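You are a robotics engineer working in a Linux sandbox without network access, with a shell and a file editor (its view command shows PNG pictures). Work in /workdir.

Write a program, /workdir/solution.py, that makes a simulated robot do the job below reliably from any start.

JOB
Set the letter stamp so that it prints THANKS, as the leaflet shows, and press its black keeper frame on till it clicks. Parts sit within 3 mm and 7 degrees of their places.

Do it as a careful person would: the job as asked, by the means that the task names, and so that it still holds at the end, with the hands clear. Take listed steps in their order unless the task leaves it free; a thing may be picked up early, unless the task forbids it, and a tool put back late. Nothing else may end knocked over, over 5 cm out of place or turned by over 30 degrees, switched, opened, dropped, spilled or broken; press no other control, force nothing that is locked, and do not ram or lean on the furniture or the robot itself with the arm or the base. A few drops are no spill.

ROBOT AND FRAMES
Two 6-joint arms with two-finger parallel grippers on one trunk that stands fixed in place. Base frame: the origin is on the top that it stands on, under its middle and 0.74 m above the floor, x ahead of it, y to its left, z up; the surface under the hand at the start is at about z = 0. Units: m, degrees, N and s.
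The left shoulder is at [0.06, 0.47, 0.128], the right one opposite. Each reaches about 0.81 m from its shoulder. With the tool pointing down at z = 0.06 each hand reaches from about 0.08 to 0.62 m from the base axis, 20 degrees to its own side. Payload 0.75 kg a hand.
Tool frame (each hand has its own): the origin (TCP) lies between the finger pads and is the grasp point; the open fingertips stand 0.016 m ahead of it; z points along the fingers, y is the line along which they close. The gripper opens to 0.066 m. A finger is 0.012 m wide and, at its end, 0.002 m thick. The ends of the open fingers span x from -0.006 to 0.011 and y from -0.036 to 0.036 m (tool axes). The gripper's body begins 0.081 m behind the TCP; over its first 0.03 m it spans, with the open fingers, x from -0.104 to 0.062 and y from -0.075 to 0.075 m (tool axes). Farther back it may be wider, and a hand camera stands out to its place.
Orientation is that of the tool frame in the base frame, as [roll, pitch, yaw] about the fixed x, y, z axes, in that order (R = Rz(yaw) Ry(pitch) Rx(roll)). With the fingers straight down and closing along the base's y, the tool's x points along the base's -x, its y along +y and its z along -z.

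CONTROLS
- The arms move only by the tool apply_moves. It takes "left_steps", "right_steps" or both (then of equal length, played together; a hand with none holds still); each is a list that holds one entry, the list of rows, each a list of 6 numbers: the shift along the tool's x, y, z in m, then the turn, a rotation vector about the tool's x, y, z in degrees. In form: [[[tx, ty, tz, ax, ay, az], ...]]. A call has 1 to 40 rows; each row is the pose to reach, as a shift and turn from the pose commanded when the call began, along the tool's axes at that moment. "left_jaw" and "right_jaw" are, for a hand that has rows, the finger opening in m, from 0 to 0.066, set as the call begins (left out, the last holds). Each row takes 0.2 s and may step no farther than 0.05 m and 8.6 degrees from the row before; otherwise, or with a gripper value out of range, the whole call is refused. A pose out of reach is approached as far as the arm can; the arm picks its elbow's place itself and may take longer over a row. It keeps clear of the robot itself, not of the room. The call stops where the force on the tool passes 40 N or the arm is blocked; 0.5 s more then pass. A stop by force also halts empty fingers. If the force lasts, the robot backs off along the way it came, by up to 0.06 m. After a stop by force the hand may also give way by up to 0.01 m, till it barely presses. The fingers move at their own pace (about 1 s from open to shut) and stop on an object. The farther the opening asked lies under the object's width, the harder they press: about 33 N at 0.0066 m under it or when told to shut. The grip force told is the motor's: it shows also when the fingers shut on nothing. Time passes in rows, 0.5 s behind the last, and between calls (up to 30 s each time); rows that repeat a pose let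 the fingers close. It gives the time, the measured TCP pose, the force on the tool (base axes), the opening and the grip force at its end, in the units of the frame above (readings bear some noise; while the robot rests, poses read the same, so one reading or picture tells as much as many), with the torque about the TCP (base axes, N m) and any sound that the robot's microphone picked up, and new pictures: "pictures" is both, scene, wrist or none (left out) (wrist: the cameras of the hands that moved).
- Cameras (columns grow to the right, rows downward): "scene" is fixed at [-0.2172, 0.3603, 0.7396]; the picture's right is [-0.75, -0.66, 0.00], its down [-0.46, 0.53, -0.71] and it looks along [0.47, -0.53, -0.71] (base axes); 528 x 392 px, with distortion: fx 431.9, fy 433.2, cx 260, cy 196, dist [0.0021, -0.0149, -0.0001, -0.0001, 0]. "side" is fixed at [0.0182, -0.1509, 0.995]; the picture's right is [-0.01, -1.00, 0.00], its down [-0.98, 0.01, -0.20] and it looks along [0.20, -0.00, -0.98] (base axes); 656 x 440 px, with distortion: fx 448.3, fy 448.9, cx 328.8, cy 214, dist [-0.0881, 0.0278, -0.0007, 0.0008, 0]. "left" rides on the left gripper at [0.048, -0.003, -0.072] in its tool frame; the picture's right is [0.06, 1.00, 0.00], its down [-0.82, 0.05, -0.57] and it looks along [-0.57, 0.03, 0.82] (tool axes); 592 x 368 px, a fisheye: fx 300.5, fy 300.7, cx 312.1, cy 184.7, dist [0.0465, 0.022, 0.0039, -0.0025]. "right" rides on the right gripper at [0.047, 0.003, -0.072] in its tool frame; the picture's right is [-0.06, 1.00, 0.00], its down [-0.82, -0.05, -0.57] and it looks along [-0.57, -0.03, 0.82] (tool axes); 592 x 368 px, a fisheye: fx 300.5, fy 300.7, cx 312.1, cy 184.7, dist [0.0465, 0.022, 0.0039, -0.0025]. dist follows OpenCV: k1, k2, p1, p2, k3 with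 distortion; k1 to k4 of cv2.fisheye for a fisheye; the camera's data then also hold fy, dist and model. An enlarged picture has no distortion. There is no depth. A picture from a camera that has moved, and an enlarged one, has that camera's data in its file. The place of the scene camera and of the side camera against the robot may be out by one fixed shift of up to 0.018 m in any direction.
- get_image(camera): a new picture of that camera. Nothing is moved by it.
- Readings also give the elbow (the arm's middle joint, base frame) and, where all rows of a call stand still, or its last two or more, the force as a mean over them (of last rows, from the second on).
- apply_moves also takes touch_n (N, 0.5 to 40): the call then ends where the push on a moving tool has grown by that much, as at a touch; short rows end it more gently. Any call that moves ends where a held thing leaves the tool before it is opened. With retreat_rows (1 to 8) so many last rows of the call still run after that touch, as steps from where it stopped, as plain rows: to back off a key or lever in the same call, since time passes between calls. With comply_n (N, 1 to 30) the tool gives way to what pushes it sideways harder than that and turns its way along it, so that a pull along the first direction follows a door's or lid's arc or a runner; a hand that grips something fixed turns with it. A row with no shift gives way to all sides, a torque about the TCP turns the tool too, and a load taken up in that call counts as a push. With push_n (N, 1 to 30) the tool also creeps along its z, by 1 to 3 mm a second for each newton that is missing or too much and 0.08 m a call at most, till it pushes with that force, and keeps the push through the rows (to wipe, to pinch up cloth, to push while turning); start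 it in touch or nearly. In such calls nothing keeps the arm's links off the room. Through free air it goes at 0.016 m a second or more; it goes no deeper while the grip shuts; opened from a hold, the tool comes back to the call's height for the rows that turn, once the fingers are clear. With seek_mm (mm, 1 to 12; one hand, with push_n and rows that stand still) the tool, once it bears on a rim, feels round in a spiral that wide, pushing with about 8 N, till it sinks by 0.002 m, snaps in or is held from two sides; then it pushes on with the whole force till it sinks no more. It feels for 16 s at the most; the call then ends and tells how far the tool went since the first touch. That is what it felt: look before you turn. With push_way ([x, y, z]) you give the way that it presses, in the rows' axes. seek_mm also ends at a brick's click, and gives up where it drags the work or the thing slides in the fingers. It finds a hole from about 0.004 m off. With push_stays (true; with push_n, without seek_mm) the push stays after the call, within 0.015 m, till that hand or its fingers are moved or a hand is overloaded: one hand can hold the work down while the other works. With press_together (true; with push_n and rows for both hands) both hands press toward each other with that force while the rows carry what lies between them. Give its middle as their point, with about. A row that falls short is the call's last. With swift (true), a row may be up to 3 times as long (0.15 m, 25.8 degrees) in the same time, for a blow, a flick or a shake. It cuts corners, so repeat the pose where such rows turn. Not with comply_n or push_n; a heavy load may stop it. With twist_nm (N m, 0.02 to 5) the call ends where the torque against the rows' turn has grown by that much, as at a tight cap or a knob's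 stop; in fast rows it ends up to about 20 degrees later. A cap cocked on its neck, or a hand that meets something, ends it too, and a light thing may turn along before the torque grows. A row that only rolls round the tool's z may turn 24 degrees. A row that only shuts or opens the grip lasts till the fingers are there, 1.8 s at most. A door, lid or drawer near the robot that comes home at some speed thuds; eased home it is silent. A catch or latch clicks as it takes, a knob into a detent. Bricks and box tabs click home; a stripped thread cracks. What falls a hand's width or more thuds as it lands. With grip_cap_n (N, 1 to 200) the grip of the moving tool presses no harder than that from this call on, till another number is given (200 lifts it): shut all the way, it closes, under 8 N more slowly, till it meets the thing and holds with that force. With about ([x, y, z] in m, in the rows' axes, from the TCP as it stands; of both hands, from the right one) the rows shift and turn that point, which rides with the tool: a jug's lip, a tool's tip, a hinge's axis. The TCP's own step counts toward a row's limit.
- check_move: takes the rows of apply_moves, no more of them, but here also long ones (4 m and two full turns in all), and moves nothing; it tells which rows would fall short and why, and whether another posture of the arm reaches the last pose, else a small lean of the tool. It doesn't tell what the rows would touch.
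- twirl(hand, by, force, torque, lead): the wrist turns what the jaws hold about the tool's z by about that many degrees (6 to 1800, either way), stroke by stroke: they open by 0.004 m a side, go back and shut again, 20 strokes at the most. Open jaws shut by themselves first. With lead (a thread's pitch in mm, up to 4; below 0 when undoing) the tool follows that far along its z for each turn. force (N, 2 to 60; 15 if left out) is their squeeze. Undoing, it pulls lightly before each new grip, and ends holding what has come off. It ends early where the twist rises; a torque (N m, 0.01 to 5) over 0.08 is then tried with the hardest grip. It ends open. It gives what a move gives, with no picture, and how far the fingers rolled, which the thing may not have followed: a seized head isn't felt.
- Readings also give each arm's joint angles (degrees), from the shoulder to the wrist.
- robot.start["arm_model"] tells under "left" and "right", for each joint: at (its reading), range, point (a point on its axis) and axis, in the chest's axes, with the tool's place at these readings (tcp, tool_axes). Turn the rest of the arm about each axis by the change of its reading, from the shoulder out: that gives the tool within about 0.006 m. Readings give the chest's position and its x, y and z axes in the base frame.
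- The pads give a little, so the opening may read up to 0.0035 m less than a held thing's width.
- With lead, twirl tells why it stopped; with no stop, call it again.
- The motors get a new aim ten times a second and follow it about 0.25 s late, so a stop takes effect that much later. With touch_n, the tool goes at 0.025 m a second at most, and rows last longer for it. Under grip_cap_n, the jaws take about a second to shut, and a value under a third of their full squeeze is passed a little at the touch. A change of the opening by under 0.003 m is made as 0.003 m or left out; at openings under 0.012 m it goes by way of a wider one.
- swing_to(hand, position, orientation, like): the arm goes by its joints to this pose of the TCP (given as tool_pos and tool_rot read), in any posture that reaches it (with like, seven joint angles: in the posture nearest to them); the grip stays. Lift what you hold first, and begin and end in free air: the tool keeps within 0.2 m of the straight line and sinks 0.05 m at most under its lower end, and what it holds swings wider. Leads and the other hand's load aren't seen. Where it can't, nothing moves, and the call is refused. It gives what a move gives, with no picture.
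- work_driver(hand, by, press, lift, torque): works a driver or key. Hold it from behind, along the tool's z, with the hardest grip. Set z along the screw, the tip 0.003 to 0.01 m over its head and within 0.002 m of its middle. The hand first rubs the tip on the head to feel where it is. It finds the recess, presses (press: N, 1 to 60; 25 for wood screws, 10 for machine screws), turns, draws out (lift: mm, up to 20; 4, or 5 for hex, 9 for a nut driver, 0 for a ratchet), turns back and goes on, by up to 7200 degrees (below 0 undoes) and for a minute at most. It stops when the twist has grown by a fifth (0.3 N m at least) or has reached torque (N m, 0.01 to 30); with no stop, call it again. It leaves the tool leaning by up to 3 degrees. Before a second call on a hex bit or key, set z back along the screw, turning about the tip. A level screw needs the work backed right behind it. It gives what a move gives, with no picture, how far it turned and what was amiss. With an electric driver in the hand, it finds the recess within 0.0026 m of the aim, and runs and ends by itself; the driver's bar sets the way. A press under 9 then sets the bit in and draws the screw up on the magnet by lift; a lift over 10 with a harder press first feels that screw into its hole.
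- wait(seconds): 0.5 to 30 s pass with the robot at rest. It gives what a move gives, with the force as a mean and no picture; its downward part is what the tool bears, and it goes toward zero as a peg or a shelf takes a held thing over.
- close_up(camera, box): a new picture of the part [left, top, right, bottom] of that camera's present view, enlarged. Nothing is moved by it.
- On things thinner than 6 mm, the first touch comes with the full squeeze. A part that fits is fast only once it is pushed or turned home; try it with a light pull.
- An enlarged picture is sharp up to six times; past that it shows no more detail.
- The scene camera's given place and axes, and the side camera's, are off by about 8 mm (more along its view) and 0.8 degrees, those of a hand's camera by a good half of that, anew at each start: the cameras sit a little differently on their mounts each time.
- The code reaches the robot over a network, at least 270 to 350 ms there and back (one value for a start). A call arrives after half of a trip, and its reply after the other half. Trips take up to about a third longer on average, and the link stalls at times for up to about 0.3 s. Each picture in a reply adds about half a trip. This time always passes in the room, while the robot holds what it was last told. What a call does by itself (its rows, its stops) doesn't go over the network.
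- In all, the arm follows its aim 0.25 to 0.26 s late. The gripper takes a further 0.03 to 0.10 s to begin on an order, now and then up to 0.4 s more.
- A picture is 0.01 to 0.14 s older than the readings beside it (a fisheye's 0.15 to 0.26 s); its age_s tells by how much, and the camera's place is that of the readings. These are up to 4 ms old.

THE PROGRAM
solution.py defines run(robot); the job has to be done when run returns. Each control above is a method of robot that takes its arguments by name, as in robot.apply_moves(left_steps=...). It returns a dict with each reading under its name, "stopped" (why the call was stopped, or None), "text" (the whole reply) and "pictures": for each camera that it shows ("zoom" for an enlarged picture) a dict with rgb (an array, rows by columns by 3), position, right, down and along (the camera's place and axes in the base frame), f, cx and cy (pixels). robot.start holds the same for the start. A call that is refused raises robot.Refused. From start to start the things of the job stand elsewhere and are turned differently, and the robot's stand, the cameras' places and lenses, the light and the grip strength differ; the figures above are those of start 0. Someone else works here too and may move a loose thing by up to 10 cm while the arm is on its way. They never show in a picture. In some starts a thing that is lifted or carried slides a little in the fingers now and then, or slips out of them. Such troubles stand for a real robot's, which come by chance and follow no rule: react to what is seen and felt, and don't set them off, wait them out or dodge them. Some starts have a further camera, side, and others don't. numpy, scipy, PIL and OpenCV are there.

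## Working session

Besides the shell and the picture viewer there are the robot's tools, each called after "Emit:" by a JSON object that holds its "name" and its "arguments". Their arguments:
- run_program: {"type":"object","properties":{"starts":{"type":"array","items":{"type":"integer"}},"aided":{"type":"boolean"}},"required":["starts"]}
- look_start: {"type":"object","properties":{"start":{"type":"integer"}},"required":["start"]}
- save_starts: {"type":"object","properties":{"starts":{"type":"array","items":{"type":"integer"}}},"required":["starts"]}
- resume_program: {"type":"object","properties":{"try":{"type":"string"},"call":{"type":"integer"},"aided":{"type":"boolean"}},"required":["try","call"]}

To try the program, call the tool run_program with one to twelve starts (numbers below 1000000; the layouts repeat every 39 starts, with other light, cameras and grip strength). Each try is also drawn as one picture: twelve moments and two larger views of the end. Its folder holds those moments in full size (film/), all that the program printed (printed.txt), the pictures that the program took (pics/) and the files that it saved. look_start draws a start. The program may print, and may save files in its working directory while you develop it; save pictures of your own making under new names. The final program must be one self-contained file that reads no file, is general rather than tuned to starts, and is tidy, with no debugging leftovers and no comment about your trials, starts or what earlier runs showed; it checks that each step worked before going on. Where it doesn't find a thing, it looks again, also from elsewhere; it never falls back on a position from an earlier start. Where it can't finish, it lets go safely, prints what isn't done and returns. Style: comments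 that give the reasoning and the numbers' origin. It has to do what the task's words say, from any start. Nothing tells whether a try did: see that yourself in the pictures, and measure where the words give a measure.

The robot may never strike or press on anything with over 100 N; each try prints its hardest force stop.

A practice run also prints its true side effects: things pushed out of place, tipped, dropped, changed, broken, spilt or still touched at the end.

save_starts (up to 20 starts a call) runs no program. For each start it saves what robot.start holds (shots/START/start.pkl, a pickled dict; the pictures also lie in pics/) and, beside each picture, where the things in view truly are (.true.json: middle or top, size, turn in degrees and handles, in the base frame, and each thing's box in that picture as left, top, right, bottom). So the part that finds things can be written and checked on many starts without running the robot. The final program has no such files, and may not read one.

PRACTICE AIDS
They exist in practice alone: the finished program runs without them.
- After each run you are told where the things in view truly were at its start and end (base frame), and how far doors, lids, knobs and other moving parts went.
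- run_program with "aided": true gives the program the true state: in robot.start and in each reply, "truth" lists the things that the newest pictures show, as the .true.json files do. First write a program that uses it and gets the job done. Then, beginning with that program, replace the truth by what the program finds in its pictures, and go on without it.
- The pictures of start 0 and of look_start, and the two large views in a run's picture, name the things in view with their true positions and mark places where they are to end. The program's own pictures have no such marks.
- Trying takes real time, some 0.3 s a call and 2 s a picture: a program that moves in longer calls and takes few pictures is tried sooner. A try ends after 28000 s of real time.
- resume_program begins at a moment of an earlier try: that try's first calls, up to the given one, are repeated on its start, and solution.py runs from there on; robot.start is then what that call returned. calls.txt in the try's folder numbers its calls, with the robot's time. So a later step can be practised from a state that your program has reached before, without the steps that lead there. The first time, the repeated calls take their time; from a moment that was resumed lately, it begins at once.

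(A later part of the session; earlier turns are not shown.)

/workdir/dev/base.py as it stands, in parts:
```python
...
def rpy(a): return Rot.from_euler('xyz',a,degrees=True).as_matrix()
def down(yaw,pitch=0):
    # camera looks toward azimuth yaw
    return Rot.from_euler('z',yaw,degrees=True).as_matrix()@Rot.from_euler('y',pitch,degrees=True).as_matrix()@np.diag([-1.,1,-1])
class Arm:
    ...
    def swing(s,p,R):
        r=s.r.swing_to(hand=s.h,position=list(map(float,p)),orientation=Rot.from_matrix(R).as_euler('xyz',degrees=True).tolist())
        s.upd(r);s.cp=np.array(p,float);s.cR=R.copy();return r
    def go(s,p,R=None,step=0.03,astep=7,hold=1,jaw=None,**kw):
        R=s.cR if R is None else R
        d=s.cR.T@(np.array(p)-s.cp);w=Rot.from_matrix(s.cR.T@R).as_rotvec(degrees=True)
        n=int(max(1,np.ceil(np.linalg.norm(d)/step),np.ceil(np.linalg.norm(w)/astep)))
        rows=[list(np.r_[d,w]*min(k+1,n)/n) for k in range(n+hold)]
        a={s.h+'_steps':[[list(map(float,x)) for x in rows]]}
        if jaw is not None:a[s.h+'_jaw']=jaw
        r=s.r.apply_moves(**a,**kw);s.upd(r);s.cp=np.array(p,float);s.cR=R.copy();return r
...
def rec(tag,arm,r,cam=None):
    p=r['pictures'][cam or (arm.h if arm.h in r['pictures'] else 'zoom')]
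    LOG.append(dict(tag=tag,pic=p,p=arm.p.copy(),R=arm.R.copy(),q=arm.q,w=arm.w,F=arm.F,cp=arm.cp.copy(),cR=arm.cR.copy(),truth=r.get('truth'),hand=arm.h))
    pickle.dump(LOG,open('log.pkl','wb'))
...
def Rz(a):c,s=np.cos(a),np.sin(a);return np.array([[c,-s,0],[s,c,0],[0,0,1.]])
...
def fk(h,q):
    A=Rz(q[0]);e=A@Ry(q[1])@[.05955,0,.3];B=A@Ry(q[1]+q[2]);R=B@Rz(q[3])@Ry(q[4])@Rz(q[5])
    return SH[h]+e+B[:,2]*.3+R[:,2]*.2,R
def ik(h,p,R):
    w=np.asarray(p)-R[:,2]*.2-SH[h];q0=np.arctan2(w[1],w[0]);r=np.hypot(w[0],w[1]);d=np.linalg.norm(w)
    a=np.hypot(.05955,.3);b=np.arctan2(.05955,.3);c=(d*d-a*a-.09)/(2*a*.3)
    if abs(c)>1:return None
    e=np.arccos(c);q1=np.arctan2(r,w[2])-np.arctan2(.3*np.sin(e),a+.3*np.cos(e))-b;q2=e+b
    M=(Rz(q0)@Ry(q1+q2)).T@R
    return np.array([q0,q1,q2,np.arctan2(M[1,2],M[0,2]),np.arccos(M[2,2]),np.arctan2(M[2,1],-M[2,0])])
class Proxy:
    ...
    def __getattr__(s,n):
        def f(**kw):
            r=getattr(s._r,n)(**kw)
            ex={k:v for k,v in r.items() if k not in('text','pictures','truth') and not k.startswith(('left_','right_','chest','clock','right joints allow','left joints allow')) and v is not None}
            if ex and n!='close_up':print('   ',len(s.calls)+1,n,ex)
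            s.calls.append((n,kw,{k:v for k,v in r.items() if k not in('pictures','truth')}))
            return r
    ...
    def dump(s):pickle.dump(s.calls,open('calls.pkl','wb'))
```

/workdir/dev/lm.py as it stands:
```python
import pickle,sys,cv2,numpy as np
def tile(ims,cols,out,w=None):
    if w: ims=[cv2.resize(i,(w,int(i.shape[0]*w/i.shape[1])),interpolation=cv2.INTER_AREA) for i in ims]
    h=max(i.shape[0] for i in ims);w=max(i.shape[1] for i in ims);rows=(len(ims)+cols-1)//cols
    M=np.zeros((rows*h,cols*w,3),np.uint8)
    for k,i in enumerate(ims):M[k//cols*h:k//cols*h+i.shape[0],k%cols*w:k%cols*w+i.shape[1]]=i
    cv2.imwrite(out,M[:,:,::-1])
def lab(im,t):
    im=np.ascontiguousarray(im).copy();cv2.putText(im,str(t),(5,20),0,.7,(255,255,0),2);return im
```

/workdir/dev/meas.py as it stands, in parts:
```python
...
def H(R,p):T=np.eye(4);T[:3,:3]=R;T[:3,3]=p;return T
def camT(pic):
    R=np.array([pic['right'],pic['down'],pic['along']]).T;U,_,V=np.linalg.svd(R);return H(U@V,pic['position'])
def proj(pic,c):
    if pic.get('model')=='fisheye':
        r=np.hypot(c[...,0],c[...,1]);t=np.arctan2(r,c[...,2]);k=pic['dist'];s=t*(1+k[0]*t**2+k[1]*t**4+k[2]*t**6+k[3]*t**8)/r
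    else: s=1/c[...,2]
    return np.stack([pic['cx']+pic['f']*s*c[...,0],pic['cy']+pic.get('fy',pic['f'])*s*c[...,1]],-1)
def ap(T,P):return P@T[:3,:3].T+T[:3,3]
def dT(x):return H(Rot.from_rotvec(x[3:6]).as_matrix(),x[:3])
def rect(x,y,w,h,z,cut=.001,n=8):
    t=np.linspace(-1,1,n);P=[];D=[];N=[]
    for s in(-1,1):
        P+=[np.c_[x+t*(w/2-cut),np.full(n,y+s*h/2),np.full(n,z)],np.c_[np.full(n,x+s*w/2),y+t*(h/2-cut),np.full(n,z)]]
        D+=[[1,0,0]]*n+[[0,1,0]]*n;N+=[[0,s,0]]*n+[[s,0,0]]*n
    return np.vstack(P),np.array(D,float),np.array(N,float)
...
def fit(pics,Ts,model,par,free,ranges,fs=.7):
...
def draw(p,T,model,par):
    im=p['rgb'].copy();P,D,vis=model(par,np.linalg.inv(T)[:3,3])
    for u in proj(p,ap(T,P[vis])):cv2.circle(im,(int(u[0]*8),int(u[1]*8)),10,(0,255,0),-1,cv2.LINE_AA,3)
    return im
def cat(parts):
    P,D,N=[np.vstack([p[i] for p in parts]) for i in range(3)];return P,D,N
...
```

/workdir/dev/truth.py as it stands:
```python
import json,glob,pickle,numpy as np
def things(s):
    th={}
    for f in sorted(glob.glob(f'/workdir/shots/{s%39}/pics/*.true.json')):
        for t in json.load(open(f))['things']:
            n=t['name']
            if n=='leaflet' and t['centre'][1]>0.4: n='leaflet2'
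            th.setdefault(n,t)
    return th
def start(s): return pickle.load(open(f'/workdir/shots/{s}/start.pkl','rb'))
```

View /workdir/dev/m1.png

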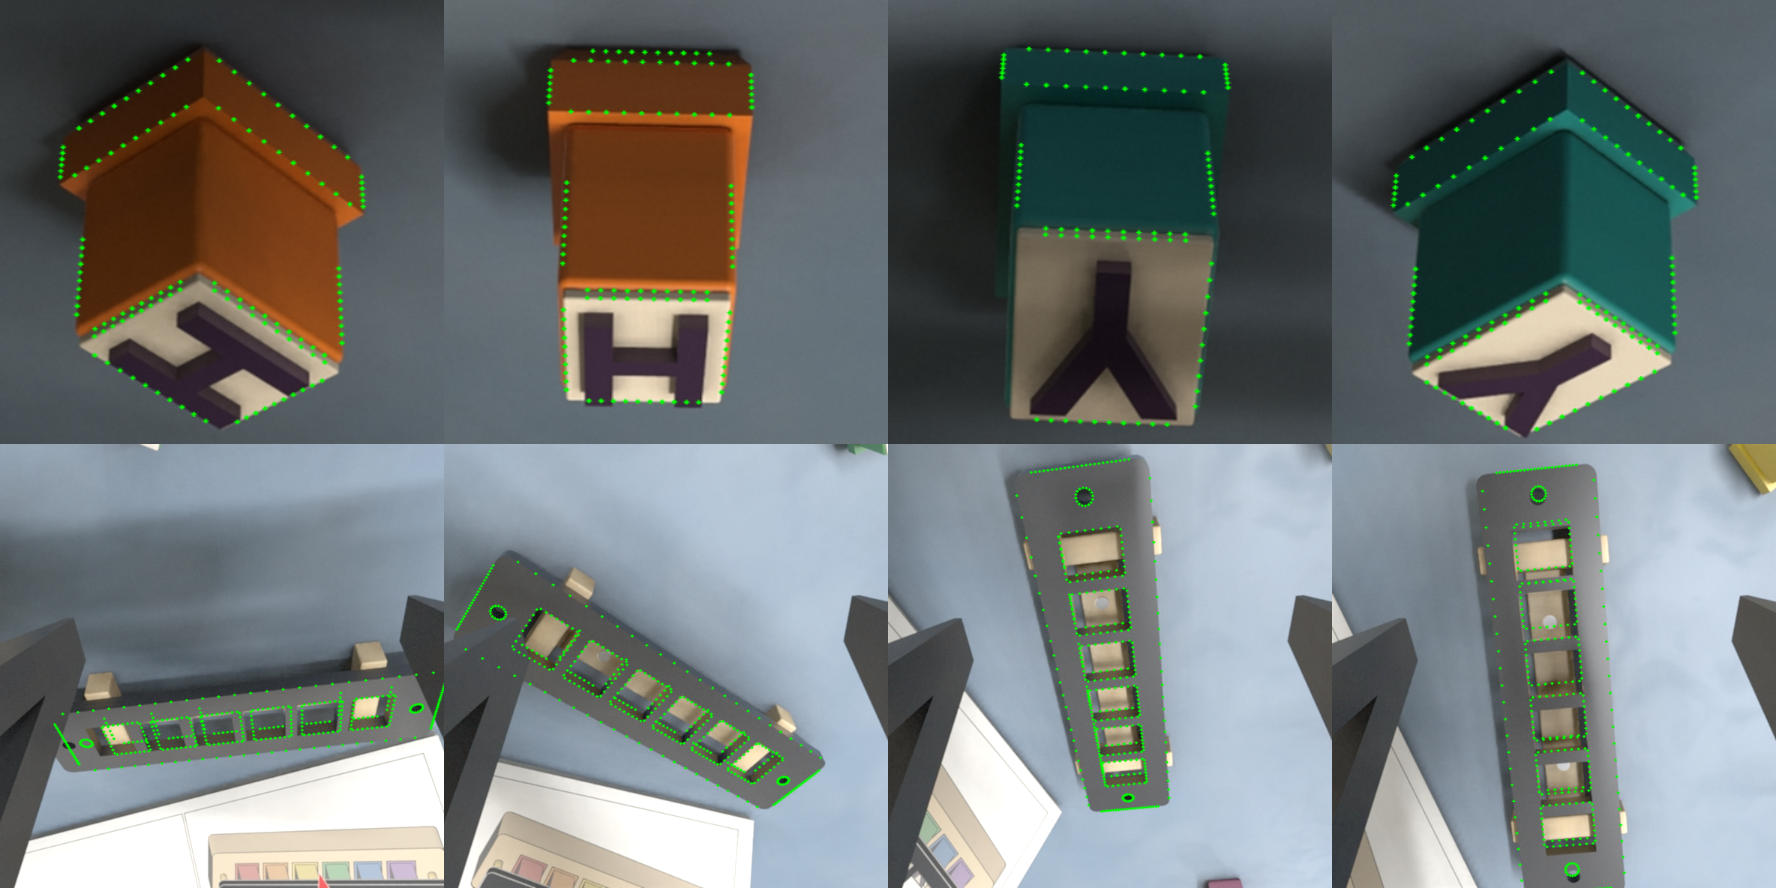

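```bash
cd /workdir; python3 - <<'E'
s=open('dev/base.py').read()
s=s.replace("if ex and n!='close_up'","if ex and n not in('close_up','get_image','check_move')")
open('dev/base.py','w').write(s)
E
cat > dev/e4.py <<'E'
def run(robot):
    robot=Proxy(robot)
    try: main(robot)
    finally: robot.dump()
def main(robot):
    A=Arm(robot,'right')
    T={t['name'].split()[0]:t for t in robot.start['truth']}
    def shot(tag,box=None):
        r=robot.get_image(camera='right') if box is None else robot.close_up(camera='right',box=box)
        rec(tag,A,r)
        for t in r['truth']:T[t['name'].split()[0]]=t
    def look(P,yaw,dist,el):
        R=down(yaw,35-el);ax=R@np.array([-.57,-.03,.82]);c=np.array(P)-ax*dist
        p=c-R@np.array([.047,.003,-.072])
        q=ik('right',p+[0,0,.02],R);assert q is not None and abs(q[5])<3,(P,yaw)
        return p,R
    m=np.array(T['maple']['centre']);my=T['maple']['yaw']
    A.swing(m+[0,0,.14],down(30));shot('x')
    A.go(m+[0,0,.1]);shot('x');m=np.array(T['maple']['centre'])
    for yaw in (-30,15,60,105,150,195):
      for el,d in ((35,.19),(10,.25)):
        p,R=look(m,yaw,d,el);A.go(p+[0,0,.02],R);A.go(p);shot('big')
    yaw=(my-0)%180
    A.go(m+[0,0,.1],down(yaw));A.go(m+[0,0,.065]);shot('small');shot('smallz',[172,0,452,240])
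    for ax in range(3):
        c=A.cp.copy()
        for v in (6,12,6,0,-6,-12,-6,0):
            p=c.copy();p[ax]+=v*1e-3+(.0 if ax<2 else 0);A.go(p);shot('small')
    for v in (3,6,3,0,-3,0):
        A.go(A.cp,down(yaw+v));shot('small')
    A.go(m+[0,0,.12])
    for n in 'red orange yellow green blue purple'.split():
        b=np.array(T[n]['centre'])+[0,0,.013]
        if not .27<np.hypot(b[0]-.06,b[1]+.47)<.52: continue
        p,R=look(b,20,.16,8);A.go(p+[0,0,.02],R);A.go(p);shot(n,[242,114,382,254])
        p,R=look(b,T[n]['yaw']%180-45 if 0 else (T[n]['yaw']+45)%180-45,.15,35);A.go(p+[0,0,.02],R);A.go(p);shot(n,[242,104,382,244])
        A.go(A.cp+[0,0,.03])
    A.go([.3,-.2,.2],down(0))
    for w in (.066,.05,.034,.019,.0):
        A.go(A.cp,jaw=w,hold=6);shot(f'jaw{w}')
E
cat dev/base.py dev/e4.py > solution.py
```

```text
(no output)
```

Emit:
{"name": "run_program", "arguments": {"starts": [13,7], "aided": true}}

```text
start 13: the program ran to its end; ended at 143 s after 123 calls; force stops 0; side effects: none; picture: runs/008_start13/film.png
truly, at the start (base frame, m): maple stamp mount middle [0.238, -0.145, 0.016], turned -83.0 degrees; red letter block middle [0.379, 0.195, 0.015], turned -83.0 degrees; orange letter block middle [0.395, -0.327, 0.015], turned -71.0 degrees; yellow letter block middle [0.352, 0.054, 0.015], turned -93.0 degrees; green letter block middle [0.229, 0.057, 0.015], turned 126.0 degrees; blue letter block middle [0.221, 0.162, 0.015], turned 113.0 degrees; purple letter block middle [0.162, 0.051, 0.015], turned 78.0 degrees; black keeper frame middle [0.36, -0.06, 0.015], turned -90.0 degrees; pink letter block middle [0.303, 0.14, 0.015], turned -90.0 degrees; leaflet middle [0.582, 0.007, 0.133],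 turned -81.0 degrees; teal letter block middle [0.303, -0.2, 0.015], turned -90.0 degrees; treats chalkboard middle [0.375, 0.37, 0.072], turned -90.0 degrees; white ball finial middle [0.245, 0.322, 0.011], turned -90.0 degrees; white ball finial middle [0.245, 0.38, 0.011], turned -90.0 degrees
truly, at the end (base frame, m): maple stamp mount middle [0.238, -0.145, 0.016], turned -83.0 degrees; red letter block middle [0.379, 0.195, 0.015], turned -83.0 degrees; orange letter block middle [0.395, -0.327, 0.015], turned -71.0 degrees; yellow letter block middle [0.352, 0.054, 0.015], turned -93.0 degrees; green letter block middle [0.229, 0.057, 0.015], turned 126.0 degrees; blue letter block middle [0.221, 0.162, 0.015], turned 113.0 degrees; purple letter block middle [0.162, 0.051, 0.015], turned 78.0 degrees; black keeper frame middle [0.36, -0.06, 0.015], turned -90.0 degrees; teal letter block middle [0.303, -0.2, 0.015], turned -90.0 degrees; pink letter block middle [0.303, 0.14, 0.015], turned -90.0 degrees; leaflet middle [0.582, 0.007, 0.133], turned -81.0 degrees; treats chalkboard middle [0.375, 0.37, 0.072], turned -90.0 degrees; white ball finial middle [0.245, 0.322, 0.011], turned -90.0 degrees; white ball finial middle [0.245, 0.38, 0.011], turned -90.0 degrees

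start 7: the program crashed; ended at 132 s after 112 calls; force stops 0; side effects: none; picture: runs/008_start7/film.png
truly, at the start (base frame, m): maple stamp mount middle [0.294, -0.044, 0.016], turned -93.0 degrees; red letter block middle [0.298, -0.244, 0.015], turned -75.0 degrees; orange letter block middle [0.428, -0.105, 0.015], turned 72.0 degrees; yellow letter block middle [0.321, 0.072, 0.015], turned -6.0 degrees; green letter block middle [0.271, -0.334, 0.015], turned -105.0 degrees; blue letter block middle [0.174, -0.089, 0.015], turned 37.0 degrees; purple letter block middle [0.172, -0.175, 0.015], turned -132.0 degrees; black keeper frame middle [0.36, -0.06, 0.015], turned -90.0 degrees; treats chalkboard middle [0.375, 0.37, 0.072], turned -90.0 degrees; terrazzo sign foot middle [0.28, 0.54, 0.016], turned -90.0 degrees; teal letter block middle [0.303, -0.2, 0.015], turned -90.0 degrees; white ball finial middle [0.245, 0.38, 0.011], turned -90.0 degrees; leaflet middle [0.594, 0.63, 0.133], turned -90.0 degrees; grooved post middle [0.317, 0.725, 0.08], turned 0.0 degrees; white ball finial middle [0.245, 0.322, 0.011], turned -90.0 degrees; grooved post middle [0.253, 0.725, 0.08], turned 0.0 degrees
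truly, at the end (base frame, m): maple stamp mount middle [0.294, -0.044, 0.016], turned -93.0 degrees; red letter block middle [0.298, -0.244, 0.015], turned -75.0 degrees; orange letter block middle [0.428, -0.105, 0.015], turned 72.0 degrees; yellow letter block middle [0.321, 0.072, 0.015], turned -6.0 degrees; green letter block middle [0.271, -0.334, 0.015], turned -105.0 degrees; blue letter block middle [0.174, -0.089, 0.015], turned 37.0 degrees; purple letter block middle [0.172, -0.175, 0.015], turned -132.0 degrees; black keeper frame middle [0.36, -0.06, 0.015], turned -90.0 degrees; teal letter block middle [0.303, -0.2, 0.015], turned -90.0 degrees; treats chalkboard middle [0.375, 0.37, 0.072], turned -90.0 degrees; terrazzo sign foot middle [0.28, 0.54, 0.016], turned -90.0 degrees; white ball finial middle [0.245, 0.38, 0.011], turned -90.0 degrees; leaflet middle [0.594, 0.63, 0.133], turned -90.0 degrees; white ball finial middle [0.245, 0.322, 0.011], turned -90.0 degrees; grooved post middle [0.317, 0.725, 0.08], turned 0.0 degrees; grooved post middle [0.253, 0.725, 0.08], turned 0.0 degrees
    20 apply_moves {'right hand out of reach, approached as far as the arm can': 'row 4 (row 4: joint 5 at its end (1 is at the shoulder); short by 0.004 m and 1.0 degrees)'}
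Traceback (most recent call last):
  File "solution.py", line 57, in run
    try: main(robot)
         ~~~~^^^^^^^
  File "solution.py", line 89, in main
    p,R=look(b,20,.16,8);A.go(p+[0,0,.02],R);A.go(p);shot(n,[242,114,382,254])
        ~~~~^^^^^^^^^^^^
  File "solution.py", line 69, in look
    q=ik('right',p+[0,0,.02],R);assert q is not None and abs(q[5])<3,(P,yaw)
                                       ^^^^^^^^^^^^^^^^^^^^^^^^^^^^^
AssertionError: (array([ 0.428, -0.105,  0.028]), 20)
```

```bash
cd /workdir/dev; cat > an4.py <<'E'
from meas import *
import sys
np.set_printoptions(linewidth=200,suppress=True,precision=2)
MP=cat([rect(0,0,.166,.042,.025,.006,24)]+[rect((i-2.5)*.022,0,.0186,.0226,.025) for i in range(6)])
def model(p,c):return MP[0],MP[1],np.ones(len(MP[0]),bool)
def coarse2(pic,T,span=.03):
    rgb=pic['rgb'].astype(np.float32);g=cv2.GaussianBlur(rgb,(0,0),1.5);gx=cv2.Sobel(g,5,1,0);gy=cv2.Sobel(g,5,0,1)
    P,D=MP[0][::2],MP[1][::2];best=(-1,)
    sh=np.stack(np.meshgrid(np.arange(-span,span,.001),np.arange(-span,span,.001),[0]),-1).reshape(-1,1,3)
    for dz in (-.008,-.004,0,.004,.008):
      for a in np.radians(np.arange(-8,8.1,2)):
        T0=T@H(Rz(a),[0,0,dz]);u=proj(pic,ap(T0,P));t=proj(pic,ap(T0,P+D*1e-4))-u;t/=np.linalg.norm(t,axis=1)[:,None]
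        u=proj(pic,ap(T0,P+sh)).round().astype(int);ok=(u>=0).all(2)&(u[...,0]<g.shape[1])&(u[...,1]<g.shape[0]);u[~ok]=0
        s=(np.sqrt(np.linalg.norm(gx[u[...,1],u[...,0]]*t[:,1:]-gy[u[...,1],u[...,0]]*t[:,:1],axis=2))*ok).sum(1);k=s.argmax()
        if s[k]>best[0]:best=(s[k],T0@H(np.eye(3),sh[k,0]))
    return best[1]
import io,contextlib
for run,m in (('008_start13',(.238,-.145,-83)),('008_start7',(.294,-.044,-93))):
    L=[l for l in pickle.load(open(f'../runs/{run}/log.pkl','rb')) if l['tag'][:3] in('big','sma')]
    W=H(Rz(np.radians(m[2])),[*m[:2],0]);out=[];prev=None;ims=[]
    for l in L:
        p=l['pic'];Tt=H(l['R'],l['p']);X=np.linalg.inv(Tt)@camT(p)
        C=camT(p) if prev is None else Tt@prev
        T=coarse2(p,np.linalg.inv(C)@W,.02 if l['tag']=='big' else .008)
        with contextlib.redirect_stdout(io.StringIO()) as f:T=fit([p],[T],model,{},[],[4,3,3,2,2],.3)[0][0]
        C=W@np.linalg.inv(T);prev=np.linalg.inv(Tt)@C;E=C@np.linalg.inv(X)
        out.append((l['tag'],l['p'],l['R'],C,X,l['q'],l['cp'],l['cR']));ims.append(draw(p,T,model,{}))
        print(l['tag'],f.getvalue()[8:13],(E[:3,3]-l['p'])*1e3,Rot.from_matrix(E[:3,:3]@l['R'].T).as_rotvec(degrees=True),np.degrees(ik('right',E[:3,3],E[:3,:3])-ik('right',l['p'],l['R'])),l['q'][6])
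    pickle.dump(out,open(f'/tmp/{run}.pkl','wb'))
tile(ims[:15],4,'m1.png',400)
E
time python3 an4.py
```

```text
big 0.092 [-3.62  3.97  3.72] [ 0.15  2.75 -3.42] [-0.69  0.62 -1.57  2.86  1.72  1.67] 100.0
big 0.088 [ 0.83  6.48 10.07] [ 0.74  3.8  -2.23] [-1.21  1.22 -2.44  3.42  2.52  1.54] 78.6
big 0.118 [-8.96  2.5   4.53] [ 0.25  3.08 -3.67] [-0.21 -0.03 -0.85  3.28  1.69  2.13] 54.4
big 0.094 [-2.83  4.42 10.93] [ 0.69  4.21 -2.22] [-1.35  0.85 -2.1   4.17  2.83  1.17] 41.2
big 0.121 [-11.87  -2.2    4.34] [ 0.87  2.9  -3.61] [-0.21 -1.38  0.71  3.31  1.22  1.99] 2.6
big 0.080 [-7.82 -1.23  7.97] [ 0.69  3.87 -2.52] [-1.25 -0.41 -0.46  4.11  2.1   0.82] 1.8
big 0.132 [-9.39 -7.37  4.17] [ 1.46  2.9  -3.55] [-1.44 -2.07  1.66  3.54  0.93  0.62] -50.6
big 0.113 [-10.52  -8.86   3.97] [ 0.98  2.83 -2.87] [-0.96 -1.95  1.5   3.48  0.98  1.16] -38.1
big 0.150 [-3.26 -9.68  3.64] [ 1.47  3.37 -3.45] [-2.5  -1.37  1.16  3.84  1.2  -0.55] -97.8
big 0.085 [ -7.78 -13.88   1.2 ] [ 1.36  2.35 -3.3 ] [-1.14 -2.51  2.17  2.92  0.51  1.42] -76.4
big 0.155 [ 2.57 -8.54  3.76] [ 1.35  3.42 -3.33] [-2.74 -0.66  0.27  3.78  1.33 -0.7 ] -139.9
big 0.137 [  0.72 -11.49   1.32] [ 0.89  3.34 -3.21] [-2.36 -1.16  0.25  3.79  1.36 -0.59] -119.7
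small 0.085 [-9.19 -7.39  4.68] [ 0.84  3.1  -3.68] [-1.04 -1.83  1.57  3.51  0.99  1.07] -36.0
smallz 0.455 [-9.17 -7.27  4.79] [ 0.86  3.09 -3.67] [-1.03 -1.83  1.54  3.5   1.    1.07] -36.0
small 0.088 [-9.15 -7.49  4.83] [ 0.87  3.04 -3.73] [-1.07 -1.86  1.61  3.49  0.99  1.05] -36.4
small 0.110 [-9.4  -7.43  4.82] [ 0.97  2.91 -3.7 ] [-1.01 -1.94  1.74  3.41  0.83  1.13] -37.2
small 0.103 [-9.13 -7.36  4.84] [ 0.93  2.92 -3.69] [-1.02 -1.9   1.67  3.39  0.87  1.11] -36.9
small 0.097 [-9.24 -7.33  5.05] [ 0.89  2.96 -3.73] [-1.01 -1.9   1.63  3.44  0.94  1.12] -36.2
small 0.089 [-8.97 -7.43  5.02] [ 0.77  3.21 -3.76] [-1.14 -1.77  1.47  3.64  1.16  0.92] -35.4
small 0.096 [-8.98 -7.48  5.09] [ 0.74  3.25 -3.78] [-1.15 -1.78  1.45  3.67  1.19  0.92] -34.7
small 0.088 [-9.1  -7.44  5.  ] [ 0.79  3.12 -3.79] [-1.08 -1.84  1.54  3.58  1.05  1.03] -34.7
small 0.088 [-9.   -7.48  5.05] [ 0.79  3.3  -3.74] [-1.19 -1.77  1.44  3.71  1.21  0.85] -35.5
small 0.091 [-8.92 -7.68  5.09] [ 0.77  3.27 -3.71] [-1.17 -1.79  1.48  3.65  1.2   0.89] -35.5
small 0.086 [-9.14 -7.62  4.96] [ 0.82  3.18 -3.67] [-1.09 -1.84  1.6   3.59  1.02  0.98] -35.3
small 0.099 [-8.9  -7.59  5.04] [ 0.77  3.42 -3.7 ] [-1.23 -1.73  1.45  3.81  1.23  0.75] -35.3
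small 0.095 [-8.95 -7.5   5.14] [ 0.85  3.1  -3.73] [-1.11 -1.86  1.57  3.56  1.02  0.98] -35.5
small 0.107 [-9.16 -7.36  5.09] [ 0.87  3.11 -3.75] [-1.1  -1.86  1.55  3.59  1.05  0.97] -35.9
small 0.100 [-9.31 -7.47  5.01] [ 0.9   3.1  -3.78] [-1.12 -1.9   1.59  3.59  1.05  0.97] -36.4
small 0.099 [-9.34 -7.52  4.88] [ 0.91  2.99 -3.72] [-1.05 -1.93  1.65  3.47  0.95  1.05] -36.4
small 0.093 [-9.17 -7.44  4.78] [ 0.89  3.12 -3.7 ] [-1.11 -1.84  1.59  3.59  1.    0.94] -36.0
small 0.100 [-9.08 -7.3   5.09] [ 0.82  3.17 -3.69] [-1.13 -1.79  1.46  3.58  1.15  0.94] -36.0
small 0.086 [-9.04 -7.39  5.11] [ 0.78  3.34 -3.64] [-1.22 -1.72  1.39  3.7   1.28  0.8 ] -35.9
small 0.094 [-9.11 -7.45  4.86] [ 0.84  3.2  -3.63] [-1.14 -1.79  1.51  3.6   1.1   0.92] -35.9
small 0.089 [-9.08 -7.4   4.75] [ 0.86  3.11 -3.65] [-1.07 -1.81  1.55  3.51  1.02  1.03] -35.9
small 0.104 [-8.92 -7.42  4.87] [ 0.81  3.21 -3.73] [-1.13 -1.77  1.48  3.62  1.13  0.92] -35.9
small 0.092 [-8.99 -7.41  4.83] [ 0.82  3.1  -3.78] [-1.07 -1.81  1.55  3.55  1.04  1.02] -35.9
small 0.091 [-8.96 -7.27  4.92] [ 0.82  3.26 -3.8 ] [-1.17 -1.74  1.46  3.72  1.15  0.86] -35.9
small 0.101 [-8.94 -7.5   4.96] [ 0.84  3.1  -3.76] [-1.14 -1.83  1.58  3.58  1.02  0.94] -35.9
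small 0.091 [-8.89 -7.49  4.8 ] [ 0.89  2.88 -3.75] [-1.05 -1.9   1.7   3.4   0.81  1.1 ] -38.7
small 0.097 [-8.92 -7.9   4.73] [ 0.9  3.  -3.7] [-1.13 -1.92  1.75  3.5   0.84  0.92] -41.4
small 0.099 [-9.11 -8.02  5.15] [ 0.88  3.04 -3.73] [-1.13 -1.97  1.72  3.53  0.96  0.95] -38.9
small 0.088 [-8.92 -7.3   5.04] [ 0.85  3.31 -3.75] [-1.22 -1.75  1.45  3.77  1.16  0.78] -36.5
small 0.092 [-9.34 -7.05  4.87] [ 0.82  3.19 -3.77] [-1.08 -1.76  1.5   3.65  1.08  0.99] -33.5
small 0.105 [-9.15 -7.39  4.99] [ 0.88  2.99 -3.74] [-1.04 -1.89  1.64  3.48  0.92  1.07] -35.8
big 0.115 [-6.48  6.44 -0.13] [ 3.45  1.51 -3.55] [-0.1  -1.22  2.14  2.74 -3.62  2.79] 98.0
big 0.088 [-3.02  7.12  2.27] [ 2.28  2.   -3.98] [-0.37 -0.97  2.02  3.11 -3.1   2.33] 85.2
big 0.140 [-6.93  6.4  -0.07] [ 2.99  1.7  -3.99] [-0.08 -0.8   1.32  2.89 -2.69  2.94] 52.1
big 0.066 [-3.75  4.97  0.62] [ 2.12  2.08 -3.54] [-0.77 -1.19  2.46  3.57 -2.8   2.27] 47.0
big 0.139 [-6.82  5.16 -1.41] [ 3.07  0.86 -3.9 ] [ 0.11 -1.13  2.04  2.37 -3.26  3.12] 1.7
big 0.068 [-4.81  2.23 -3.17] [ 2.63  1.08 -2.91] [-0.63 -2.11  3.96  3.28 -3.73  2.57] 1.6
big 0.146 [-5.02  3.96 -1.31] [ 3.18  0.48 -3.75] [-0.11 -1.33  2.39  2.26 -3.48  2.82] -48.9
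big 0.088 [-5.04  1.16 -4.55] [ 3.32  0.32 -2.31] [-0.31 -2.23  3.84  2.71 -3.8   3.31] -42.8
big 0.127 [-3.4   3.76 -1.62] [ 3.36  0.77 -3.71] [-0.46 -1.31  2.56  2.68 -3.58  2.46] -95.7
big 0.076 [-5.51  1.55 -4.03] [ 4.06  0.2  -2.19] [-0.03 -2.02  3.45  1.77 -3.89  3.87] -81.4
big 0.137 [-2.44  4.52 -0.73] [ 3.61  0.79 -3.38] [-0.49 -1.59  3.02  2.65 -4.04  2.42] -139.0
big 0.101 [-4.48  3.33 -0.81] [ 4.39  1.04 -2.43] [-0.11 -1.41  2.37  1.54 -3.62  3.62] -123.1
small 0.117 [ 4.47  4.06 -0.61] [ 3.15  1.37 -3.76] [-1.32 -0.28  0.67  2.82 -2.49  1.58] -25.6
smallz 0.335 [ 1.66  3.79 -0.19] [ 2.97  5.3  -0.12] [-2.45  0.9  -1.29  6.37  0.61 -4.14] -25.6
small 0.114 [-5.37  4.35 -0.48] [ 3.02  1.23 -3.77] [-0.22 -1.13  2.05  2.64 -3.01  2.69] -25.7
small 0.128 [-5.2   4.21 -0.68] [ 2.99  1.17 -3.75] [-0.23 -1.14  2.1   2.61 -3.03  2.68] -26.4
small 0.108 [-5.09  4.33 -0.49] [ 3.02  1.25 -3.79] [-0.26 -1.11  2.03  2.68 -2.97  2.66] -26.3
small 0.102 [-5.21  4.43 -0.58] [ 2.99  1.11 -3.78] [-0.2  -1.11  2.05  2.55 -3.05  2.73] -25.6
small 0.090 [-5.41  4.54 -0.56] [ 2.99  1.19 -3.82] [-0.2  -1.1   2.02  2.64 -3.04  2.67] -25.1
small 0.118 [-5.69  4.53 -0.48] [ 2.98  1.23 -3.85] [-0.18 -1.11  2.01  2.66 -3.02  2.72] -25.0
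small 0.099 [-5.61  4.47 -0.51] [ 2.96  1.16 -3.83] [-0.16 -1.12  2.04  2.58 -3.05  2.74] -25.2
small 0.077 [-5.31  4.34 -0.48] [ 2.94  1.23 -3.82] [-0.23 -1.09  1.98  2.64 -2.94  2.68] -25.8
small 0.100 [-5.22  4.42 -0.62] [ 2.97  1.26 -3.78] [-0.23 -1.08  2.02  2.65 -2.99  2.67] -25.8
small 0.089 [-5.25  4.56 -0.49] [ 2.98  1.28 -3.77] [-0.23 -1.09  2.02  2.67 -2.98  2.68] -25.6
small 0.094 [-5.48  4.42 -0.46] [ 3.    1.22 -3.78] [-0.21 -1.16  2.12  2.65 -3.07  2.68] -25.6
small 0.082 [-5.35  4.24 -0.55] [ 2.94  1.29 -3.82] [-0.25 -1.09  2.01  2.71 -2.94  2.62] -25.7
small 0.097 [-5.24  4.43 -0.43] [ 2.98  1.08 -3.82] [-0.19 -1.13  2.03  2.55 -3.04  2.71] -26.1
small 0.109 [-5.58  4.31 -0.61] [ 3.08  0.88 -3.83] [-0.11 -1.26  2.27  2.45 -3.32  2.8 ] -26.5
small 0.106 [-5.54  4.48 -0.51] [ 3.02  1.1  -3.85] [-0.18 -1.14  2.06  2.61 -3.07  2.72] -26.5
small 0.119 [-5.5   4.23 -0.46] [ 2.98  1.12 -3.79] [-0.18 -1.18  2.13  2.57 -3.06  2.73] -26.3
small 0.109 [-5.24  4.34 -0.65] [ 2.97  1.28 -3.8 ] [-0.26 -1.08  1.98  2.71 -2.93  2.63] -26.3
small 0.099 [-5.29  4.27 -0.61] [ 2.93  1.22 -3.76] [-0.24 -1.11  2.02  2.63 -2.93  2.68] -26.3
small 0.087 [-5.49  4.51 -0.46] [ 2.93  1.15 -3.78] [-0.16 -1.11  2.01  2.53 -2.95  2.81] -26.3
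small 0.092 [-5.34  4.81 -0.37] [ 3.02  1.05 -3.77] [-0.12 -1.13  2.04  2.46 -3.1   2.84] -26.2
small 0.105 [-5.25  4.54 -0.2 ] [ 2.97  1.04 -3.83] [-0.13 -1.13  2.02  2.43 -3.03  2.87] -26.2
small 0.113 [-5.24  4.57 -0.26] [ 3.06  1.23 -3.83] [-0.22 -1.11  2.01  2.69 -3.04  2.64] -26.2
small 0.098 [-5.36  4.59 -0.57] [ 2.98  0.92 -3.82] [-0.1  -1.15  2.11  2.39 -3.18  2.86] -26.2
small 0.084 [-5.7   4.23 -0.59] [ 2.98  0.85 -3.83] [-0.07 -1.27  2.3   2.35 -3.28  2.91] -26.2
small 0.098 [-5.43  4.28 -0.45] [ 2.99  1.04 -3.82] [-0.16 -1.19  2.15  2.51 -3.12  2.77] -28.6
small 0.121 [-5.34  4.32 -0.57] [ 3.03  0.92 -3.76] [-0.13 -1.23  2.25  2.41 -3.27  2.79] -31.4
small 0.115 [-5.54  4.26 -0.66] [ 3.    0.98 -3.8 ] [-0.14 -1.22  2.24  2.47 -3.22  2.8 ] -29.0
small 0.086 [-5.67  4.52 -0.57] [ 2.95  0.94 -3.81] [-0.09 -1.19  2.15  2.4  -3.15  2.9 ] -25.8
small 0.090 [-5.19  4.6  -0.34] [ 2.95  1.26 -3.8 ] [-0.24 -1.04  1.87  2.68 -2.85  2.65] -23.0
small 0.095 [-5.26  4.42 -0.26] [ 2.96  1.18 -3.79] [-0.21 -1.12  2.    2.61 -2.96  2.69] -25.4
real	0m45.296s
user	0m42.799s
sys	0m2.654s
```

```bash
cd /workdir/dev; cat > an5.py <<'E'
from meas import *
np.set_printoptions(linewidth=200,suppress=True,precision=2)
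for run in ('008_start13','008_start7'):
    O=pickle.load(open(f'/tmp/{run}.pkl','rb'));O=O[:12]+O[14:40:6]
    X=O[0][4];print('X',X[:3,3], np.std([o[4][:3,3] for o in O],0)*1e3)
    qs=[ik('right',o[1],o[2]) for o in O]
    def res(x,pr=True):
        r=[]
        for q,o in zip(qs,O):
            p,R=fk('right',q+x[:6]);C=H(Rz(x[14]),[x[12],x[13],0])@H(R,p)@X@dT(x[6:12])
            r+=[(C[:3,3]-o[3][:3,3])/3e-4,Rot.from_matrix(C[:3,:3]@o[3][:3,:3].T).as_rotvec()/.002]
        if pr:r+=[x[:6]/.05,x[6:9]/.004,x[9:12]/.01,x[12:14]/.0005,x[14:]/.008]
        return np.concatenate(r)
    s=least_squares(res,np.zeros(15),x_scale='jac');x=s.x
    print(np.degrees(x[:6]),X[:3,:3]@x[6:9]*1e3,np.degrees(X[:3,:3]@x[9:12]),x[12:14]*1e3,np.degrees(x[14]))
    r=res(x,False).reshape(-1,6)*[.3,.3,.3,.115,.115,.115];print(r.std(0),abs(r).max(0))
    print('sd',np.sqrt(np.diag(np.linalg.inv(s.jac.T@s.jac)))*np.r_[[57.3]*6,[1e3]*3,[57.3]*3,1e3,1e3,57.3])
E
python3 an5.py; python3 - <<'E'
from meas import *
ims=[]
for run in ('008_start13','008_start7'):
    L=pickle.load(open(f'../runs/{run}/log.pkl','rb'))
    ims+=[lab(l['pic']['rgb'],l['tag']) for l in L if l['tag'][:3] in('red','ora','yel','gre','blu','pur')]
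tile(ims,4,'m1.png',330)
L=pickle.load(open(f'../runs/008_start13/log.pkl','rb'))
tile([lab((255*np.clip(l['pic']['rgb']/200,0,1)**.6).astype(np.uint8),str(l['w'])) for l in L if l['tag'][:3]=='jaw'][:4],2,'m2.png')
from truth import *
for s in range(0,39,6):
    st=start(s)
    for h in ('left','right'):
        p=st['pictures'][h];X=np.linalg.inv(H(rpy(st[h+'_tool_rot']),st[h+'_tool_pos']))@camT(p)
        print(s,h,(X[:3,3]*1e3).round(1),X[:3,0].round(3),X[:3,2].round(3),p['f'],p['cx'],p['cy'],p['dist'],p['rgb'].shape,p['model'])
E
```

```text
X [ 0.05  0.   -0.07] [0.59 0.53 0.25]
[-1.46  0.27 -0.12  3.57  0.84  0.67] [ 4.6   5.74 -5.1 ] [ 0.17  0.02 -0.06] [ 0.28 -2.14] -0.017931192936730025
[1.47 0.88 0.52 0.17 0.45 0.09] [3.5  2.13 1.01 0.48 0.97 0.21]
sd [0.07 0.08 0.1  0.03 0.06 0.56 0.51 0.14 0.22 0.03 0.32 0.46 0.49 0.38 0.09]
X [ 0.05  0.   -0.07] [0.54 0.55 0.19]
[ 0.01 -0.05  0.05  2.7  -2.43  2.04] [-0.24  0.3   0.44] [0.12 0.48 0.08] [-0.02 -1.12] -0.9622189368292737
[0.98 0.72 0.62 0.16 0.37 0.14] [2.83 1.59 1.3  0.37 0.8  0.29]
sd [0.07 0.08 0.11 0.03 0.06 0.56 0.48 0.14 0.25 0.03 0.32 0.46 0.49 0.39 0.09]
0 left [ 46.1  -2.  -71.3] [0.06  0.998 0.002] [-0.574  0.033  0.818] 300.5 312.1 184.7 [ 0.0465  0.022   0.0039 -0.0025] (368, 592, 3) fisheye
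0 right [ 48.    1.8 -71.6] [-0.058  0.998  0.   ] [-0.574 -0.034  0.818] 300.5 312.1 184.7 [ 0.0465  0.022   0.0039 -0.0025] (368, 592, 3) fisheye
6 left [ 45.9  -1.8 -71.4] [0.06  0.998 0.001] [-0.574  0.033  0.818] 300.5 312.1 184.7 [ 0.0465  0.022   0.0039 -0.0025] (368, 592, 3) fisheye
6 right [ 48.1   2.  -71.7] [-0.06   0.998  0.   ] [-0.574 -0.034  0.818] 300.5 312.1 184.7 [ 0.0465  0.022   0.0039 -0.0025] (368, 592, 3) fisheye
12 left [ 46.5  -1.4 -71.5] [0.06  0.998 0.001] [-0.573  0.034  0.819] 300.5 312.1 184.7 [ 0.0465  0.022   0.0039 -0.0025] (368, 592, 3) fisheye
12 right [ 47.6   2.1 -71.5] [-0.058  0.998  0.001] [-0.574 -0.034  0.818] 300.5 312.1 184.7 [ 0.0465  0.022   0.0039 -0.0025] (368, 592, 3) fisheye
18 left [ 46.1  -1.6 -71.4] [0.059 0.998 0.001] [-0.574  0.033  0.818] 300.5 312.1 184.7 [ 0.0465  0.022   0.0039 -0.0025] (368, 592, 3) fisheye
18 right [ 48.3   2.1 -71.7] [-0.06   0.998 -0.001] [-0.574 -0.034  0.818] 300.5 312.1 184.7 [ 0.0465  0.022   0.0039 -0.0025] (368, 592, 3) fisheye
24 left [ 48.9  -2.5 -71.5] [ 0.06   0.998 -0.   ] [-0.573  0.035  0.819] 300.5 312.1 184.7 [ 0.0465  0.022   0.0039 -0.0025] (368, 592, 3) fisheye
24 right [ 46.7   2.9 -71.7] [-0.059  0.998  0.001] [-0.572 -0.034  0.819] 300.5 312.1 184.7 [ 0.0465  0.022   0.0039 -0.0025] (368, 592, 3) fisheye
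30 left [ 46.3  -3.4 -71.5] [ 0.059  0.998 -0.001] [-0.572  0.034  0.819] 300.5 312.1 184.7 [ 0.0465  0.022   0.0039 -0.0025] (368, 592, 3) fisheye
30 right [ 48.4   2.8 -71.4] [-0.059  0.998  0.   ] [-0.574 -0.034  0.818] 300.5 312.1 184.7 [ 0.0465  0.022   0.0039 -0.0025] (368, 592, 3) fisheye
36 left [ 49.2  -3.4 -71.2] [0.06  0.998 0.002] [-0.574  0.032  0.818] 300.5 312.1 184.7 [ 0.0465  0.022   0.0039 -0.0025] (368, 592, 3) fisheye
36 right [ 46.6   3.6 -71.3] [-0.06   0.998  0.002] [-0.574 -0.036  0.818] 300.5 312.1 184.7 [ 0.0465  0.022   0.0039 -0.0025] (368, 592, 3) fisheye
```

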